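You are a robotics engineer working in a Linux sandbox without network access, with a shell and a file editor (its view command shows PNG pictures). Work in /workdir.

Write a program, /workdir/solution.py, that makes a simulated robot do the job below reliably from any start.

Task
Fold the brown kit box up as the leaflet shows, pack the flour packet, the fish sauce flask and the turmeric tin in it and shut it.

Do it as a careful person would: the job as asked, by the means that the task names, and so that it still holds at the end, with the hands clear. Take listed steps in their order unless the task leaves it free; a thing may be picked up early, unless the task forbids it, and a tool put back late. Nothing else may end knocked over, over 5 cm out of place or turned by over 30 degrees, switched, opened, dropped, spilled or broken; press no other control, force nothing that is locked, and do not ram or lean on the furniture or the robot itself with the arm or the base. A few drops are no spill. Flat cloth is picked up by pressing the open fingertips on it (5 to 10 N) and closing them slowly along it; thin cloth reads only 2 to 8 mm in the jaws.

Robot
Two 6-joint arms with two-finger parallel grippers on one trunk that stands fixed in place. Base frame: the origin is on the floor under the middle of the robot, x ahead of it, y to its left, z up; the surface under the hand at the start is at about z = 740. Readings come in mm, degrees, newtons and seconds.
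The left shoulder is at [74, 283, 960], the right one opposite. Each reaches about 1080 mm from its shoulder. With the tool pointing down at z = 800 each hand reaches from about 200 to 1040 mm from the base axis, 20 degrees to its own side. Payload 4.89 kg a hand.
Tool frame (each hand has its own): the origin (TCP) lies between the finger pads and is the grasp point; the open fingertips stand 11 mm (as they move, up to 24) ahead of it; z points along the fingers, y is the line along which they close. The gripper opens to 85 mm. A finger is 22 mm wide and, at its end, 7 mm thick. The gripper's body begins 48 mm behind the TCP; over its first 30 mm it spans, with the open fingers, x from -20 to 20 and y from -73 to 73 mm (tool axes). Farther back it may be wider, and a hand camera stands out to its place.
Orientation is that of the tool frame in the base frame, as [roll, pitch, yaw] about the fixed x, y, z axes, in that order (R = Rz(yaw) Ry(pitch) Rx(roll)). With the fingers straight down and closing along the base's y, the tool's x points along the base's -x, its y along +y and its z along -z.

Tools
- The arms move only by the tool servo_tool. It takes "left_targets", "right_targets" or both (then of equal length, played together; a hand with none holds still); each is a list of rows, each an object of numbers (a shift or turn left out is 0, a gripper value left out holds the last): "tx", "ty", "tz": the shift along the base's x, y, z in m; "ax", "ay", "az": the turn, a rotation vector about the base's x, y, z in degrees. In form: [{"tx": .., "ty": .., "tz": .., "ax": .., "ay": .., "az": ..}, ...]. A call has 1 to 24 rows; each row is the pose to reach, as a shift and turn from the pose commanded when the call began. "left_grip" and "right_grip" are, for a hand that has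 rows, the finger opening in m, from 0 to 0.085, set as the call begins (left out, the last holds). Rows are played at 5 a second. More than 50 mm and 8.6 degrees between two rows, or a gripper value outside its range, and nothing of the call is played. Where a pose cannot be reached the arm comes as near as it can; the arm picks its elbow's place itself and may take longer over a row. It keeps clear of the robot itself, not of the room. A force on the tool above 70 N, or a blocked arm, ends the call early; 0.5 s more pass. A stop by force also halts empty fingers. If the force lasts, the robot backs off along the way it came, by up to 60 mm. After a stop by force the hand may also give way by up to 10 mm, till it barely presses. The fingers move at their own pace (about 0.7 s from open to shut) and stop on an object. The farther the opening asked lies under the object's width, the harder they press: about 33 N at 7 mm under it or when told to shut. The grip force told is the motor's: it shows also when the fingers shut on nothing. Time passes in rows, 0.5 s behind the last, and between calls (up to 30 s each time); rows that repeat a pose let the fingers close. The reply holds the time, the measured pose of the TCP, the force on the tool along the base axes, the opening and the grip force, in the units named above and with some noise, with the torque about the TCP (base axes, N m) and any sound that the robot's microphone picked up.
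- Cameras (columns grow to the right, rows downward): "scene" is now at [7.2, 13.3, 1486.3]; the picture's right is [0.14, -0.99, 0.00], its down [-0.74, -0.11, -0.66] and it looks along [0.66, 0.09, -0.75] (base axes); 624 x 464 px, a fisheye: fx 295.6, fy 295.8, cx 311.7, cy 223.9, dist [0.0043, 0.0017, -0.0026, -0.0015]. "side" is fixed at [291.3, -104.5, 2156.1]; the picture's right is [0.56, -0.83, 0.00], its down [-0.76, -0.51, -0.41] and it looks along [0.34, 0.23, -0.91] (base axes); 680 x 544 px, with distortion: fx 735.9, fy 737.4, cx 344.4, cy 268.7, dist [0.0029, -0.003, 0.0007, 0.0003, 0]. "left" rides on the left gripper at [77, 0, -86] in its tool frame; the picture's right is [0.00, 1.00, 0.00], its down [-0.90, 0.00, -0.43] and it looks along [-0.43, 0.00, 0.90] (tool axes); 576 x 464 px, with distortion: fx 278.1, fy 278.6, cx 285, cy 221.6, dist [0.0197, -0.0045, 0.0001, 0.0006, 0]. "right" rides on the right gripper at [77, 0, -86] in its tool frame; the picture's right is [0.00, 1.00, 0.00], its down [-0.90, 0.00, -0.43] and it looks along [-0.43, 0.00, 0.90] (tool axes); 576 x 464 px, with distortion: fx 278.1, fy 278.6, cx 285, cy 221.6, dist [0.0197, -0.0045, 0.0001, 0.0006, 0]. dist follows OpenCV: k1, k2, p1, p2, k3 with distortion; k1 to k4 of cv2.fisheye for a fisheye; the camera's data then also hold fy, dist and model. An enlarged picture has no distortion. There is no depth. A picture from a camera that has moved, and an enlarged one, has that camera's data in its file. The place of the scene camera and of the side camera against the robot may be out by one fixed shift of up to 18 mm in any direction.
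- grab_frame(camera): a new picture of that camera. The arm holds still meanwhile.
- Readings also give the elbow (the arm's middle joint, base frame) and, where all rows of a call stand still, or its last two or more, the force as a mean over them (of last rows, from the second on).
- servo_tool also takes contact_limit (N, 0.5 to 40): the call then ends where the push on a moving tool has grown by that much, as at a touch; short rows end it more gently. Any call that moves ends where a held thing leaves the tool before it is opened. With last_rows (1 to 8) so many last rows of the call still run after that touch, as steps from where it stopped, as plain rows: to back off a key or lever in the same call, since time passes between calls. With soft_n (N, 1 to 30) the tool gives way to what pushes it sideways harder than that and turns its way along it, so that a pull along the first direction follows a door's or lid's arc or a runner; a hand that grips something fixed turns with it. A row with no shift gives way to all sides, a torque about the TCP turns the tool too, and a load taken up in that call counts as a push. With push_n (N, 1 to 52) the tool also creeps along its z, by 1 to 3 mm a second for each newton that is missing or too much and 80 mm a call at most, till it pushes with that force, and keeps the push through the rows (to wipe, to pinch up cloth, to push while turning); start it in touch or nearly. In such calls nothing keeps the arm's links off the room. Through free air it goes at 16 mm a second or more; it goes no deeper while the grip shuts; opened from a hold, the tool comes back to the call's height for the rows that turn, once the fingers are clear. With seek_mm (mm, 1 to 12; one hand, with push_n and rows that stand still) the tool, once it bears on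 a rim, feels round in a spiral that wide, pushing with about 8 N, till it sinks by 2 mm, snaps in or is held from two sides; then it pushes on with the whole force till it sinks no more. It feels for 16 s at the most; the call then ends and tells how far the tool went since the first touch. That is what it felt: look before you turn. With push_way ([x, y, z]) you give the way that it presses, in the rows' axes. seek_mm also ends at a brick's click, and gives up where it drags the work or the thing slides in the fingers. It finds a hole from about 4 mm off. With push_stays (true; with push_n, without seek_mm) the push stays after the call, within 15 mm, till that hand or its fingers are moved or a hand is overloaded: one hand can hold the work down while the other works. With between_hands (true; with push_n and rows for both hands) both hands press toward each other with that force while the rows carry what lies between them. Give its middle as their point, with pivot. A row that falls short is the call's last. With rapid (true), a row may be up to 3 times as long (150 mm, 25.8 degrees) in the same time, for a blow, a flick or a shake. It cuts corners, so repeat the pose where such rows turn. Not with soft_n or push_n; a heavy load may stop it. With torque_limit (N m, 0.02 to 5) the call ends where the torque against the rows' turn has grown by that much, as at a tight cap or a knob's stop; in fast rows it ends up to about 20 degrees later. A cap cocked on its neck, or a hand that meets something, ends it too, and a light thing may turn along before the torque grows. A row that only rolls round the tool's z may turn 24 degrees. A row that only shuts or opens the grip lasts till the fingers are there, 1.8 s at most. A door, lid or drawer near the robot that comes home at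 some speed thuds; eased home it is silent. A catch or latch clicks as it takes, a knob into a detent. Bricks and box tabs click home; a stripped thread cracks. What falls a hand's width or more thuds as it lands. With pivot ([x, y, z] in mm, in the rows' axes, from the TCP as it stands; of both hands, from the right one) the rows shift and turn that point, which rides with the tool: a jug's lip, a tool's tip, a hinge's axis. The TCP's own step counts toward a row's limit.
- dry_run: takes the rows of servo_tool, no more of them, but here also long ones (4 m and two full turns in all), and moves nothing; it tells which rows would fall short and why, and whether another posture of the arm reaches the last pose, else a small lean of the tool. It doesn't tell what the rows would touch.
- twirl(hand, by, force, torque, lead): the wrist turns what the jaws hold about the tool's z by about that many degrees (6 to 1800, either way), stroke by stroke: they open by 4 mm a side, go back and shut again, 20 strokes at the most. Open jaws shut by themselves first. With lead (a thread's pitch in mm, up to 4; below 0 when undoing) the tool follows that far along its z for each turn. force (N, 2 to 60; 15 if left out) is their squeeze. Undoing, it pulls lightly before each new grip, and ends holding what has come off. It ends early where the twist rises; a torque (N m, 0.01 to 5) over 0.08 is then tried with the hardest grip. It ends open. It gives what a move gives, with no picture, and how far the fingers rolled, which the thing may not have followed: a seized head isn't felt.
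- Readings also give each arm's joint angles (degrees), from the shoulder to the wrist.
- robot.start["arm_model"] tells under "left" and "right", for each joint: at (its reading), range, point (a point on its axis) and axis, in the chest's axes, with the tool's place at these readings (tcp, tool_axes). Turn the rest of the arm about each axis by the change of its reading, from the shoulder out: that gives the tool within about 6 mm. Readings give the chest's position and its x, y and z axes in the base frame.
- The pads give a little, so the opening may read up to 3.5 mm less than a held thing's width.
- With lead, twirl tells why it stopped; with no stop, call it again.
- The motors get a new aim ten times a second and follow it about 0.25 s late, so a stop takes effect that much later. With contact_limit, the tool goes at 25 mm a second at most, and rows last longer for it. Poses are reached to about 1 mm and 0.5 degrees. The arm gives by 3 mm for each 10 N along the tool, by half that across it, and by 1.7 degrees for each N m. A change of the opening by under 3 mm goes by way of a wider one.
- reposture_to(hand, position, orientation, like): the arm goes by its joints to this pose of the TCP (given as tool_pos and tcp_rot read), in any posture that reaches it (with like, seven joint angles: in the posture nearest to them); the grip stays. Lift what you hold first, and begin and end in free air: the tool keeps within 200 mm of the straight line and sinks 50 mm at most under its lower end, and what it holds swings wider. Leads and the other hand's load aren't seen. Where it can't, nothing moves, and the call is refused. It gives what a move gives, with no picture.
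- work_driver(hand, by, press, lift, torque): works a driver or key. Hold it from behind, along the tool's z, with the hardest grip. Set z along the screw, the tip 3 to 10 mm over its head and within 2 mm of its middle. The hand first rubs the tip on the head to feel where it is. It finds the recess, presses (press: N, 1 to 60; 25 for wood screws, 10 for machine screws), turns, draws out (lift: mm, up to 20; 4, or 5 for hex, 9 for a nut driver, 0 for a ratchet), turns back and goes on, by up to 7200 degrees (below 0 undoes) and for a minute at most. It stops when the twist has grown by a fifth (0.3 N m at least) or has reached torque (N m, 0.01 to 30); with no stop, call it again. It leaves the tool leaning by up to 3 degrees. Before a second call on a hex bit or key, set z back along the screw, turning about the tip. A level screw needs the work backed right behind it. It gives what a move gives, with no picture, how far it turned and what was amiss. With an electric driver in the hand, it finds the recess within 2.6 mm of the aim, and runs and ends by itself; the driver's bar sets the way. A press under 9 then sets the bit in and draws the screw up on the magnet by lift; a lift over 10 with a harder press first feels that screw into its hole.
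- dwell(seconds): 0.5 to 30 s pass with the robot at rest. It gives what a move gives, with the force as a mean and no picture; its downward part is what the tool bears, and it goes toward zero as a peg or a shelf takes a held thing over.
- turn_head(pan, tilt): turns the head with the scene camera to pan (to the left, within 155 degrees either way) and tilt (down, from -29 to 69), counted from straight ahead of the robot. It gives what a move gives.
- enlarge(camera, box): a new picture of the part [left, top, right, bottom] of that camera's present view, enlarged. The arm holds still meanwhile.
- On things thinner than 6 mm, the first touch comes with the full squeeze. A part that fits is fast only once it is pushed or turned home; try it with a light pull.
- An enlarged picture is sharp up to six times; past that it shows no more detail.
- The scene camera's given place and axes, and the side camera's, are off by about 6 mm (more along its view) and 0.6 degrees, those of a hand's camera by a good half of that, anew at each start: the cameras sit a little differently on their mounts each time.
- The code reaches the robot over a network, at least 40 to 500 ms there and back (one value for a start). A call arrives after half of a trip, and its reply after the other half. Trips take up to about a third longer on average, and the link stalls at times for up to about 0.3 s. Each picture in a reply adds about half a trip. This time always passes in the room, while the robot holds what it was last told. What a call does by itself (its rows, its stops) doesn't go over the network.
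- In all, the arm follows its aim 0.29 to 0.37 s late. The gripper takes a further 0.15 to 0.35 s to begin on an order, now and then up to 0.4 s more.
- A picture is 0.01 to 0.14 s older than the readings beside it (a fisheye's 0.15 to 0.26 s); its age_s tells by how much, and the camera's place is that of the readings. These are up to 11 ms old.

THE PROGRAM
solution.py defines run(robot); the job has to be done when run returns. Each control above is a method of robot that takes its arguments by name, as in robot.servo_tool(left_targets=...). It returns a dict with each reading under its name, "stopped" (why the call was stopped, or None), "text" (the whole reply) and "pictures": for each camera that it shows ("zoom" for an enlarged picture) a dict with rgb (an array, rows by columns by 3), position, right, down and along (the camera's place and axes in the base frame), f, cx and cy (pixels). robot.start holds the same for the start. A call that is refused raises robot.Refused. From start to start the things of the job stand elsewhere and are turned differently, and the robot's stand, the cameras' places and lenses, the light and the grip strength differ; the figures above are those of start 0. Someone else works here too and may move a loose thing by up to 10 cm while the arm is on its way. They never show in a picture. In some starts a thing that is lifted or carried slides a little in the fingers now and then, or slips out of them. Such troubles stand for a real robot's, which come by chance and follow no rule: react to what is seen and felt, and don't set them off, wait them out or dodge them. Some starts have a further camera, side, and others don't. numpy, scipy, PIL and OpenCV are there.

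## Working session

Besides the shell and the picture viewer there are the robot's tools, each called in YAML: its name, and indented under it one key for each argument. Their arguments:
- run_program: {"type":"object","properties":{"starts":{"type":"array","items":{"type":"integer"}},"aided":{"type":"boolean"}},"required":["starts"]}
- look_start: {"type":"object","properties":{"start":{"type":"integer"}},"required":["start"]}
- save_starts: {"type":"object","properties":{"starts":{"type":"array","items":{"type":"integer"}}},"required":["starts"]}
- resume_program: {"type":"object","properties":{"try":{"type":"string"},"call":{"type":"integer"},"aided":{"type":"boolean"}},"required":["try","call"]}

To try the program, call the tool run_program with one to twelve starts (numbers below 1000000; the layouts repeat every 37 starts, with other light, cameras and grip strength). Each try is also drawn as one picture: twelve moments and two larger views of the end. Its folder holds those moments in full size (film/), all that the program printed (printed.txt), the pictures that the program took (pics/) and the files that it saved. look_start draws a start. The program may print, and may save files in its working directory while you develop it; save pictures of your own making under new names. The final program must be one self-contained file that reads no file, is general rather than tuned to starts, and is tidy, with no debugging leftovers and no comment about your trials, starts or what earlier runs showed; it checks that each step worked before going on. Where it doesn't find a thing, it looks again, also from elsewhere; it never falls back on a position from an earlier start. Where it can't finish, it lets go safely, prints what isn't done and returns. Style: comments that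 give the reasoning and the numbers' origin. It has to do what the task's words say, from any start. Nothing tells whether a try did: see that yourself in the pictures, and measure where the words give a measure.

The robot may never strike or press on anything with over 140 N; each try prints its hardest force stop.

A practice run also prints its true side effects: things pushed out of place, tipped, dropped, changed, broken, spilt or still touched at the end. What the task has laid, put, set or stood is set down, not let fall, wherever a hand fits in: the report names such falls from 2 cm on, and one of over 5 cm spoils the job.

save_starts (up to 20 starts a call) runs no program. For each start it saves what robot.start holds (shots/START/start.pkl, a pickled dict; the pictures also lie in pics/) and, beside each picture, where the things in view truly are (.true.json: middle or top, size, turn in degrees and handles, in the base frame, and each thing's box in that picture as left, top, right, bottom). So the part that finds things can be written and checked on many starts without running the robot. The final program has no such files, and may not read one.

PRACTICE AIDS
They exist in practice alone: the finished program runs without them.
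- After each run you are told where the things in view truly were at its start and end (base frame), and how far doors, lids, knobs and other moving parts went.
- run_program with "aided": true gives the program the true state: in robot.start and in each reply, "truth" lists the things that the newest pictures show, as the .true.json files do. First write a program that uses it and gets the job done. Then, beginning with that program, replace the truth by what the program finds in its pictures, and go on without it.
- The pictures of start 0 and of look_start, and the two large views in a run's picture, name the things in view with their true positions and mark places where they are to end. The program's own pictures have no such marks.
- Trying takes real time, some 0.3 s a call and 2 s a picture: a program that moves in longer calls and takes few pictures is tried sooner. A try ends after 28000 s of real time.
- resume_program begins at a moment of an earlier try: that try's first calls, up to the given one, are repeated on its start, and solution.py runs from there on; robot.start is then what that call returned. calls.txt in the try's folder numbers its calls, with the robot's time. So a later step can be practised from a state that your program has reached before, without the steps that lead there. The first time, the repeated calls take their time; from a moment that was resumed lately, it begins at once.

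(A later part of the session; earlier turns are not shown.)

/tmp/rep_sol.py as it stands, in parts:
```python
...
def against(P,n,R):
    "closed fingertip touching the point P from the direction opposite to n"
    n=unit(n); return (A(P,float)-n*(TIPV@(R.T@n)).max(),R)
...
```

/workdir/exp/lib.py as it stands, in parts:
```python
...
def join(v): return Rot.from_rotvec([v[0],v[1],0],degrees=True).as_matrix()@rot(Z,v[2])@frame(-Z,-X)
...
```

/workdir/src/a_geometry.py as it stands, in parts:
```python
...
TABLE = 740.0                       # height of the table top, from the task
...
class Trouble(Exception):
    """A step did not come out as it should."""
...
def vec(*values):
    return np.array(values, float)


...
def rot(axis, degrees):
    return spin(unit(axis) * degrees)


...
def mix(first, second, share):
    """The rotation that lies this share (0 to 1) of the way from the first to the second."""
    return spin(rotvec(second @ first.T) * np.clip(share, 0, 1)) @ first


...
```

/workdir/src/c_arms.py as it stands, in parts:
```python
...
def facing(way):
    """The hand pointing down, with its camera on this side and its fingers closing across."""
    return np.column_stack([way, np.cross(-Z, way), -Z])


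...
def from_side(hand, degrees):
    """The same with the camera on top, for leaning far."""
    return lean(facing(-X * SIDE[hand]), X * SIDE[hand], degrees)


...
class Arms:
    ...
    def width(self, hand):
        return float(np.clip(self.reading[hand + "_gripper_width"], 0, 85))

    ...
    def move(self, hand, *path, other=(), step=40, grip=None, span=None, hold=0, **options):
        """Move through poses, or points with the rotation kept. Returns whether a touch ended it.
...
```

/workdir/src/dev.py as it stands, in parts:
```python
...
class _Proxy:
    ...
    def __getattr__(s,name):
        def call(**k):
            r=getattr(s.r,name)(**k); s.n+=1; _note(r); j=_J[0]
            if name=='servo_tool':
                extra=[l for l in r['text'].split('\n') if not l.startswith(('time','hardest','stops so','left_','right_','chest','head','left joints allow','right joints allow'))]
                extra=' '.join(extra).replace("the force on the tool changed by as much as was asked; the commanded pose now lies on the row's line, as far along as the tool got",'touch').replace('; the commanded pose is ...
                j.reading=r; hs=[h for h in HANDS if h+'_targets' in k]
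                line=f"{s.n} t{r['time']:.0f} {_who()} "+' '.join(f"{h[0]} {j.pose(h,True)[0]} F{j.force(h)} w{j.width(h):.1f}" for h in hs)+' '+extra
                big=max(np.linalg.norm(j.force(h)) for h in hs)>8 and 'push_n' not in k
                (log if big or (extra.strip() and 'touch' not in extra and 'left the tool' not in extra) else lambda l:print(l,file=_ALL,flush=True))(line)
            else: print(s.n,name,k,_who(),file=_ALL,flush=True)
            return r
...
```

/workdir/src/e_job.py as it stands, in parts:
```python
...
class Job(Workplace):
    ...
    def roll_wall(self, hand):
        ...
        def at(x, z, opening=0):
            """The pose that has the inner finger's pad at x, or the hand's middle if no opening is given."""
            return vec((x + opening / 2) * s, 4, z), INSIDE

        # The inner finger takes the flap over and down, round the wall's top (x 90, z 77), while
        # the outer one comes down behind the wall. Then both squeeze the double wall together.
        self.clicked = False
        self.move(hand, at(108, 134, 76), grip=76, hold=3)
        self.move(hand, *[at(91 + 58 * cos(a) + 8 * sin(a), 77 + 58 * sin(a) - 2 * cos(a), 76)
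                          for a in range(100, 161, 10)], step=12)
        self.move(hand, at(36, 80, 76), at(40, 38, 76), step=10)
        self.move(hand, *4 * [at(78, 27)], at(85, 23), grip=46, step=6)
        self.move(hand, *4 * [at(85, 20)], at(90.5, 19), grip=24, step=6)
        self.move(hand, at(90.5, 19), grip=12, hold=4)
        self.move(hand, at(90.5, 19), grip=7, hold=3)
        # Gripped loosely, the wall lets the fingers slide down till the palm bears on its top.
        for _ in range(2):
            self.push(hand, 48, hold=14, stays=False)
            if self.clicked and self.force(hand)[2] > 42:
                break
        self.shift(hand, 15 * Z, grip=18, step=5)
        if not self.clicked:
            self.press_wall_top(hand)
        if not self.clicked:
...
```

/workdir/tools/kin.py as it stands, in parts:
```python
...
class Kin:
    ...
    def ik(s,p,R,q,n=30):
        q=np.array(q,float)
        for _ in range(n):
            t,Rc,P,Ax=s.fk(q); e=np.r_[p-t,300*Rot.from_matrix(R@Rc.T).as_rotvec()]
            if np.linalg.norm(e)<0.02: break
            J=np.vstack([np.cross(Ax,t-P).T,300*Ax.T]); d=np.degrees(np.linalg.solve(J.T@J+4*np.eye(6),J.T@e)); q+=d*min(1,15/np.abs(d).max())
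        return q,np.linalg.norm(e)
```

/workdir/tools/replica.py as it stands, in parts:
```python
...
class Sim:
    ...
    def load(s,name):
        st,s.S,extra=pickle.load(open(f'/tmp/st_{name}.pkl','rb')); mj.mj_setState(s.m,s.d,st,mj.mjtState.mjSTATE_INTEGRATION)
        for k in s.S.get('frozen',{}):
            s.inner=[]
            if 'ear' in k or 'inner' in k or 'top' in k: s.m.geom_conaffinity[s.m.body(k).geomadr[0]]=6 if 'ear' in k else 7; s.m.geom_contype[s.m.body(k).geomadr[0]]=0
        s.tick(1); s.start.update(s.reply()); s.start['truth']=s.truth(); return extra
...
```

```bash
cd /workdir && python3 - <<'EOF'
p='src/e_job.py'; s=open(p).read()
a=s.index("        self.move(hand, *4 * [at(78, 27)], at(85, 23), grip=46, step=6)"); b=s.index("        # Gripped loosely")
s=s[:a]+'''        self.move(hand, *4 * [at(78, 27)], at(85, 20), grip=46, step=6)
        self.move(hand, *4 * [at(85, 14)], grip=28, step=6)
        # From here on the tabs scrape over the floor and lift the inner wall by 3 mm, which a hard
        # grip would prevent. So the hand rises with it, and bears outward to ease the outer finger.
        for _ in range(5):
            for opening, x, z in ((21, 92, 15), (15, 94, 17), (10, 95, 19), (5, 93, 19)):
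                if opening < self.width(hand):
                    self.move(hand, at(x, z), grip=opening, step=6, hold=3)
            if self.width(hand) < 11.5:             # three layers of card
                break
            self.move(hand, at(90, 14), grip=self.width(hand) + 5, step=6, hold=3)
        else:
            raise Trouble(f"the {hand} double wall does not close")
        self.move(hand, at(90.5, 19), grip=7, hold=2)
'''+s[b:]
open(p,'w').write(s)
p='src/dev.py'; s=open(p).read()
s=s.replace("w{j.width(h):.1f}\" for h in hs)","w{j.width(h):.1f} G{r[h+'_grasp_force']:.0f}\" for h in hs)")
open(p,'w').write(s)
EOF
./build dev; timeout 300 python3 tools/mock2.py 34 -k; sed -n '/def roll_wall/,/def press_wall_top/p' src/e_job.py
```

```text
1603 solution.py
start 34 600: The box is folded, packed and shut.
   237 calls 629 s [45, 26, 3]
    def roll_wall(self, hand):
        """Roll the upright side flap over the ears and push its tabs into the floor's slots."""
        s = SIDE[hand]

        def at(x, z, opening=0):
            """The pose that has the inner finger's pad at x, or the hand's middle if no opening is given."""
            return vec((x + opening / 2) * s, 4, z), INSIDE

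        # The inner finger takes the flap over and down, round the wall's top (x 90, z 77), while
        # the outer one comes down behind the wall. Then both squeeze the double wall together.
        self.clicked = False
        self.move(hand, at(108, 134, 76), grip=76, hold=3)
        self.move(hand, *[at(91 + 58 * cos(a) + 8 * sin(a), 77 + 58 * sin(a) - 2 * cos(a), 76)
                          for a in range(100, 161, 10)], step=12)
        self.move(hand, at(36, 80, 76), at(40, 38, 76), step=10)
        self.move(hand, *4 * [at(78, 27)], at(85, 20), grip=46, step=6)
        self.move(hand, *4 * [at(85, 14)], grip=28, step=6)
        # From here on the tabs scrape over the floor and lift the inner wall by 3 mm, which a hard
        # grip would prevent. So the hand rises with it, and bears outward to ease the outer finger.
        for _ in range(5):
            for opening, x, z in ((21, 92, 15), (15, 94, 17), (10, 95, 19), (5, 93, 19)):
                if opening < self.width(hand):
                    self.move(hand, at(x, z), grip=opening, step=6, hold=3)
            if self.width(hand) < 11.5:             # three layers of card
                break
            self.move(hand, at(90, 14), grip=self.width(hand) + 5, step=6, hold=3)
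        else:
            raise Trouble(f"the {hand} double wall does not close")
        self.move(hand, at(90.5, 19), grip=7, hold=2)
        # Gripped loosely, the wall lets the fingers slide down till the palm bears on its top.
        for _ in range(2):
            self.push(hand, 48, hold=14, stays=False)
            if self.clicked and self.force(hand)[2] > 42:
                break
        self.shift(hand, 15 * Z, grip=18, step=5)
        if not self.clicked:
            self.press_wall_top(hand)
        if not self.clicked:
            raise Trouble(f"the {hand} wall's tabs do not click home")
        self.state.update({f"{hand} {panel}": 90.0 for panel in ("front ear", "back ear", "outer", "top", "inner")})

    def press_wall_top(self, hand):
```

run_program:
  starts: [71]
  aided: true

```text
start 71: the program ran to its end; ended at 727 s after 324 calls; force stops 0; side effects: none; picture: runs/045_start71/film.png
truly, at the start (base frame, mm): brown kit box middle [784.0, 107.0, 741.0], turned -163.0 degrees; flour packet middle [690.0, 385.0, 748.0], turned 105.0 degrees; brown kit box inside top [785.0, 103.0, 743.0], turned -163.0 degrees; fish sauce flask middle [774.0, -328.0, 748.0], turned -162.0 degrees; turmeric tin middle [661.0, -181.0, 748.0], turned 26.0 degrees; brown kit box right lid wing middle [732.0, -100.0, 741.0], turned to 0.0 degrees (shut 90.0, open 0.0); brown kit box right inner wall middle [584.0, 48.0, 741.0], turned to -0.0 degrees (shut 90.0, open 0.0); brown kit box right back ear middle [700.0, -13.0, 741.0], turned to 0.0 degrees (shut 90.0, open 0.0); brown kit box right wall top middle [621.0, 59.0, 741.0], turned to 0.0 degrees (shut 90.0, open 0.0); brown kit box right outer wall middle [659.0,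 70.0, 741.0], turned to -0.0 degrees (shut 90.0, open 0.0); brown kit box front wall middle [758.0, 196.0, 741.0], turned to 0.0 degrees (shut 90.0, open 0.0); brown kit box right front ear middle [648.0, 162.0, 741.0], turned to -0.0 degrees (shut 90.0, open 0.0); brown kit box left front ear middle [868.0, 228.0, 741.0], turned to -0.0 degrees (shut 90.0, open 0.0); brown kit box lid middle [837.0, -70.0, 741.0], turned to -0.0 degrees (shut 90.0, open 0.0); brown kit box back wall middle [811.0, 18.0, 741.0], turned to -0.0 degrees (shut 90.0, open 0.0); brown kit box tuck flap middle [862.0, -154.0, 741.0], turned to -0.0 degrees (shut 90.0, open 0.0)
truly, at the end (base frame, mm): brown kit box middle [707.0, 77.0, 741.0], turned -94.0 degrees; flour packet middle [712.0, 109.0, 751.0], turned -6.0 degrees; brown kit box inside top [711.0, 77.0, 743.0], turned -94.0 degrees; fish sauce flask middle [706.0, 42.0, 751.0], turned 175.0 degrees; turmeric tin middle [711.0, 101.0, 768.0], turned 33.0 degrees
truly, parts that move: brown kit box right lid wing turns from 90 (shut) to 0 (open) degrees: 0 at the start, -0.1 to 168.5 on the way, 89.2 at the end; brown kit box right inner wall turns from 90 (shut) to 0 (open) degrees: -0 at the start, -0 to 109.8 on the way, 86.6 at the end; brown kit box right back ear turns from 90 (shut) to 0 (open) degrees: 0 at the start, 0 to 151.9 on the way, 89.5 at the end; brown kit box right wall top turns from 90 (shut) to 0 (open) degrees: 0 at the start, -0.2 to 98.9 on the way, 92.8 at the end; brown kit box right outer wall turns from 90 (shut) to 0 (open) degrees: -0 at the start, -0.1 to 90.3 on the way, 89.6 at the end; brown kit box front wall turns from 90 (shut) to 0 (open) degrees: 0 at the start, -3.9 to 142.8 on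 the way, 89.3 at the end; brown kit box right front ear turns from 90 (shut) to 0 (open) degrees: -0 at the start, -17.2 to 171.7 on the way, 89.5 at the end; brown kit box left front ear turns from 90 (shut) to 0 (open) degrees: -0 at the start, -17.2 to 166.7 on the way, 89.5 at the end
The box is folded, packed and shut.
```

```bash
cd /workdir; ./brief | sed -n '/== fold_ears/,$p' | grep -v "roll_wall\|track@.*lower_in" | cut -c1-150; grep "roll_wall" L/moves.txt | grep -v "^ " | grep -v "w7[0-9]" | sed 's/roll_wall<fold_[a-z_]*//; s/  */ /g; s/stopped in.*left the tool/LEFT/' | cut -c1-110; grep "push<hold_" L/moves.txt | grep -o "G[0-9]*" | tr '\n' ' '
```

```text
== fold_ears call 151 t379 real810 b=63.3 f=89.6 lfe=87.0 lbe=78.9 rfe=89.2 rbe=78.6
 track@156 get_under_side_flap n296 x680.0 y79.9 yaw-90.5 err[0. -0.1 -0.5] left outer=13.8(13.6)
 track@163 fold_left_wall n520 a0.88 x680.2 y79.7 yaw-90.3 err[0.2 -0.3 -0.3] front=84.6(85.6) back=64.3(63.6) left outer=37.1(36.9) left top=1.2(1.3)
 track@169 hold_back_wall_upright n262 x685.6 y78.9 yaw-92.7 err[-0.4 -1.1 0.3] back=88.6(88.3) left outer=33.6(33.9)
== fold_left_wall call 182 t447 real997 b=91.1 f=85.2 lfe=89.5 lbe=89.6 lo=89.9 li=85.7 lt=94.6 rfe=88.9 rbe=88.4
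 track@187 fold_right_wall n256 x682.9 y79.2 yaw-93.2 err[-0.1 0.2 -0.2] front=84.6(85.7) back=91.4(91.0)
 track@192 get_under_side_flap n176 x705.2 y79.3 yaw-92.7 err[1.2 2.3 1.3] right outer=12.0(12.3)
209 t499 grip r [89.7 5.1 7.5] F[-0.4 -2.3 18.7] w20.0 G0 
 track@213 fold_right_wall n250 a0.70 x704.0 y78.3 yaw-93.8 err[0. 0.3 0.2] lid=-2.8(-0.4)
== fold_right_wall call 213 t506 real1138 b=87.7 f=85.7 lfe=89.5 lbe=89.5 lo=89.6 li=86.2 lt=93.2 rfe=89.5 rbe=89.5 ro=89.6 ri=86.1 rt=93.3
 good@215 right fish sauce flask [774. -327.] 198 err[0. 1.] 0
 peek ('packet', 3628) ('flask', 372) ('tin', 0)
 packed fish sauce flask [34.6 4.3 11.] yaw 176.0 tilt 0
== pack call 230 t538 real1190 
 good@232 left flour packet [691. 477.5] 104 err[1. -1.5] 0
 peek ('packet', 9424) ('flask', 544) ('tin', 0)
 packed flour packet [-32.4 5.8 11.] yaw -5.0 tilt 0
== pack call 247 t572 real1256 
 good@249 right turmeric tin [675. -399.] 0 err[1. 1.] -0
 peek ('packet', 8624) ('flask', 340) ('tin', 1984)
 packed turmeric tin [-23.3 4. 28.] yaw 34.0 tilt 0
== pack call 264 t603 real1315 
 track@265 fold_lid_flaps n251 a0.70 x704.4 y78.2 yaw-93.9 err[0.4 0.2 0.1] lid=-2.8(-0.3)
 track@269 fold_lid_flaps n201 x704.2 y78.5 yaw-94.1 err[0.2 0.5 -0.1] 
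 track@273 fold_flap n273 x703.5 y78.4 yaw-94.7 err[0.5 0.4 -0.7] tuck=57.1(56.5) lid=-1.1(2.0)
 track@279 fold_flap n278 x704.0 y78.1 yaw-94.3 err[-0. 0.1 -0.3] right wing=90.0(89.5) lid=-1.0(2.1)
 track@286 hold_front_wall n240 x703.9 y78.2 yaw-94.6 err[-0.1 0.2 -0.6] front=89.6(89.5)
 track@294 fold_flap n231 x703.8 y78.1 yaw-94.4 err[-0.2 0.1 -0.4] left wing=91.2(131.6) lid=-0.5(-1.7)
== fold_lid_flaps call 296 t677 real1539 b=90.0 f=90.1 t=55.8 lfe=89.5 lbe=89.5 lo=89.6 li=86.6 lt=92.8 lw=90.7 rfe=89.5 rbe=89.5 ro=89.6 ri=86.5 rt=9
 track@297 shut_lid n284 a0.69 x703.8 y77.8 yaw-94.3 err[-0.2 -0.2 -0.3] lid=-0.8(-1.3) tuck=55.2(55.8)
298 t680 close_lid<shut_lid l [-161.4 76.9 88.] F[0.1 -0.1 0.5] w0.1 G15 left hand out of reach, approached as far as the arm can: row 11 (row 11: joi
299 t682 close_lid<shut_lid l [-116.7 80.6 48.5] F[-0.3 -1.2 0.1] w0.1 G15 left hand out of reach, approached as far as the arm can: row 3 (row 3: joi
300 t683 close_lid<shut_lid l [-87.7 82.3 38.4] F[0.2 0.4 0.2] w0.1 G15 left hand out of reach, approached as far as the arm can: row 2 (row 2: joint 
301 t684 close_lid<shut_lid l [-58.7 81.5 33.2] F[0.1 0.5 0.4] w0.1 G15 left hand out of reach, approached as far as the arm can: row 2 (row 2: joint 
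302 t685 close_lid<shut_lid l [-38.4 82. 32.4] F[-0.1 0.2 -0.1] w0.1 G14 left hand out of reach, approached as far as the arm can: row 1 (row 1: joint
316 t714 close_lid<shut_lid l [-38.6 80.6 31.8] F[0.8 -0.6 -0.1] w0.1 G15 left hand out of reach, approached as far as the arm can: row 3 (row 3: join
317 t715 close_lid<shut_lid l [-59.9 82.4 34.9] F[-1. -0.1 -0.3] w0.1 G15 left hand out of reach, approached as far as the arm can: row 2 (row 2: join
318 t716 close_lid<shut_lid l [-80.4 82.5 36.9] F[-1.2 0.4 0.7] w0.1 G15 left hand out of reach, approached as far as the arm can: row 2 (row 2: joint
319 t718 close_lid<shut_lid l [-161.6 76.3 87.4] F[0.7 -0.8 -0.5] w0.1 G15 left hand out of reach, approached as far as the arm can: row 6 (row 6: joi
 track@322 lid_is_shut<shut_lid n350 a0.81 x706.4 y77.3 yaw-94.7 err[-0.6 0.3 -0.7] 
== shut_lid call 324 t727 real1656 b=91.0 f=89.3 l=91.4 t=88.3 lfe=89.5 lbe=89.5 lo=89.6 li=86.7 lt=92.7 lw=90.6 rfe=89.5 rbe=89.5 ro=89.6 ri=86.6 rt=
174 t432 l [-85. 3.1 19.3] F[0.3 0.6 1.4] w46.3 G0 
175 t433 l [-82.7 5. 16.2] F[4.7 0.3 6.6] w30.0 G4 
176 t436 l [-87.8 4.6 16.7] F[9.2 4. 3.2] w23.6 G7 
177 t437 l [-91. 5. 17.7] F[5. 2.5 2.3] w18.3 G9 
178 t439 l [-93.7 4.5 18.7] F[0.2 1.4 1.4] w9.5 G7 
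179 t441 l [-93. 3.4 19. ] F[-0.9 1.7 1. ] w9.5 G12 
180 t442 l [-92. 3.6 19.3] F[-2.2 1. 0.4] w9.5 G7 
181 t446 push<roll_wall l [-90.8 3.9 6.9] F[-3. -7.9 48.1] w9.5 G8 heard: click, click
182 t447 l [-89.7 3.7 7.2] F[ 1. -1.1 17. ] w18.7 G0 
197 t477 r [84.4 4.5 20. ] F[-0.2 -1.4 1.1] w46.7 G1 
198 t479 r [83.2 3.2 14.3] F[-3.1 -0.2 1.2] w29.9 G4 
199 t481 r [88.4 3.1 16. ] F[-2.2 0.5 0.9] w21.7 G3 LEFT
200 t482 r [90.1 3.6 15.3] F[-8.5 -1.6 0.3] w23.2 G4 
201 t484 r [92.1 3.3 17.4] F[-3.1 -0. 0. ] w15.5 G2 LEFT
202 t485 r [92.4 3.6 17. ] F[-5.3 -1. 0. ] w16.5 G2 
203 t487 r [94.1 3.7 18.7] F[-3. 0.2 -0.3] w11.4 G2 
204 t489 r [93.4 3.6 17.7] F[ 1.4 -0.2 -0.3] w9.2 G11 
205 t490 r [91.6 4.7 18.5] F[ 4.6 -0.6 0.6] w9.2 G6 
206 t492 push<roll_wall r [91.1 5.7 7.6] F[ 3. -3.6 3. ] w9.2 G7 heard: click, click LEFT
207 t494 push<roll_wall r [91.4 5.1 7.3] F[10.2 -6.4 44.9] w9.3 G7 
208 t496 r [90.1 4.9 7.5] F[ 0.5 -0.2 14.6] w17.9 G0 
G16 G16 G16 G16 G16 
```

```bash
cd /workdir && grep "^29[89] \|^30[0-3] " L/moves.txt | sed 's/left hand out of reach.*short by/short/' | cut -c1-120; cat tools/kin.py; cat > /tmp/t.py <<'EOF'
import sys,glob,pickle; sys.path.insert(0,'/workdir/tools')
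from kin import Kin
exec(compile(''.join(open(f).read() for f in sorted(glob.glob('/workdir/src/[a-e]_*.py'))),'sol','exec'))
st=pickle.load(open('/workdir/shots/34/start.pkl','rb')); K=Kin(st['arm_model']['left'])
def short(x,y,yaw,p,R):
    A=rot(Z,yaw); P=vec(x,y,TABLE)+A@(p-24.2*R[:,2]); q=K.at.copy(); P0,R0=vec(500,300,950),facing(-X)
    for k in np.linspace(0,1,12): q,e=K.ik(P0+k*(P-P0),mix(R0,A@R,k),q)
    return e,q[2]
for tw in(42,36):
  stop,R=against(vec(-8,58.5,32),-Y,rot(Z,-tw)@from_side('left',55))
  for x,yaw in((690,-90),(690,-94),(704,-94)):
    print(tw,x,yaw,[[round(short(x,y,yaw,stop+o,R)[0]) for o in((-170,10,70),(-100,18,10),(-40,18,0),(0,14,0),(0,0,0))] for y in(-20,30,80)])
EOF
python3 /tmp/t.py; cat tools/edges.json
```

```text
298 t680 close_lid<shut_lid l [-161.4   76.9   88. ] F[ 0.1 -0.1  0.5] w0.1 G15 short 11.0 mm and 1.0 degrees)
299 t682 close_lid<shut_lid l [-116.7   80.6   48.5] F[-0.3 -1.2  0.1] w0.1 G15 short 11.0 mm and 0.0 degrees)
300 t683 close_lid<shut_lid l [-87.7  82.3  38.4] F[0.2 0.4 0.2] w0.1 G15 short 10.0 mm and 0.0 degrees)
301 t684 close_lid<shut_lid l [-58.7  81.5  33.2] F[0.1 0.5 0.4] w0.1 G15 short 10.0 mm and 1.0 degrees)
302 t685 close_lid<shut_lid l [-38.4  82.   32.4] F[-0.1  0.2 -0.1] w0.1 G14 short 11.0 mm and 1.0 degrees)
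303 t686 close_lid<shut_lid l [-8.  77.4 32.9] F[-0.2 -0.1  0.5] w0.1 G15 
import numpy as np
from scipy.spatial.transform import Rotation as Rot
class Kin:
    def __init__(s,m,chest=(0,0,960)):
        k=[0,1,3,4,5,6]; s.at=np.array(m['at'])[k]; s.rng=np.array(m['range'])[k]; s.P=np.array(m['point'])[k]+chest
        s.a=np.array(m['axis'])[k]; s.a/=np.linalg.norm(s.a,axis=1)[:,None]; s.t=np.array(m['tcp'])+chest; s.R=Rot.from_matrix(np.array(m['tool_axes']).T).as_matrix()
    def fk(s,q):
        R=np.eye(3); t=np.zeros(3); P=[];Ax=[]; s.T=[]
        for i in range(6):
            P.append(R@s.P[i]+t); Ax.append(R@s.a[i])
            a=s.a[i]; th=np.radians(q[i]-s.at[i]); K=np.array([[0,-a[2],a[1]],[a[2],0,-a[0]],[-a[1],a[0],0]])
            Ri=np.eye(3)+np.sin(th)*K+(1-np.cos(th))*K@K
            t=t+R@(s.P[i]-Ri@s.P[i]); R=R@Ri; s.T.append((R,t))
        return R@s.t+t,R@s.R,np.array(P),np.array(Ax)
    def ik(s,p,R,q,n=30):
        q=np.array(q,float)
        for _ in range(n):
            t,Rc,P,Ax=s.fk(q); e=np.r_[p-t,300*Rot.from_matrix(R@Rc.T).as_rotvec()]
            if np.linalg.norm(e)<0.02: break
            J=np.vstack([np.cross(Ax,t-P).T,300*Ax.T]); d=np.degrees(np.linalg.solve(J.T@J+4*np.eye(6),J.T@e)); q+=d*min(1,15/np.abs(d).max())
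        return q,np.linalg.norm(e)
42 690 -90 [[0, 0, 0, 0, 0], [0, 0, 0, 0, 0], [0, 0, 0, 0, 0]]
42 690 -94 [[0, 1, 14, 16, 0], [0, 0, 0, 0, 0], [0, 0, 0, 0, 0]]
42 704 -94 [[14, 18, 23, 25, 16], [5, 14, 16, 17, 0], [11, 9, 10, 8, 0]]
36 690 -90 [[0, 0, 0, 0, 0], [0, 0, 0, 0, 0], [0, 0, 0, 0, 0]]
36 690 -94 [[0, 0, 0, 0, 0], [0, 0, 0, 0, 0], [0, 0, 0, 0, 0]]
36 704 -94 [[0, 0, 0, 0, 0], [0, 0, 0, 0, 0], [0, 0, 0, 0, 0]]
[543, 548, 456, 501, 406, 447, 549, 547, 498, 547, 403, 498, 453, 550, 452, 394, 548, 538, 541, 504, 402, 452, 458, 499, 549, 592, 454, 449, 452, 445, 500, 448, 452, 448, 600, 547, 493]
```

```bash
cd /workdir && wc -l src/*.py && cat build
```

```text
  187 src/a_geometry.py
  313 src/b_vision.py
  214 src/c_arms.py
  336 src/d_place.py
   81 src/dev.py
  471 src/e_job.py
 1602 total
#!/bin/sh
# ./build            -> final solution.py ;  ./build dev [STEP] -> with logging, stopping after STEP
cd /workdir; cat src/[a-e]_*.py > solution.py
if [ "$1" = dev ]; then echo "STOP='$2'" >> solution.py; cat src/dev.py >> solution.py; fi
python3 -m py_compile solution.py; wc -l solution.py
```

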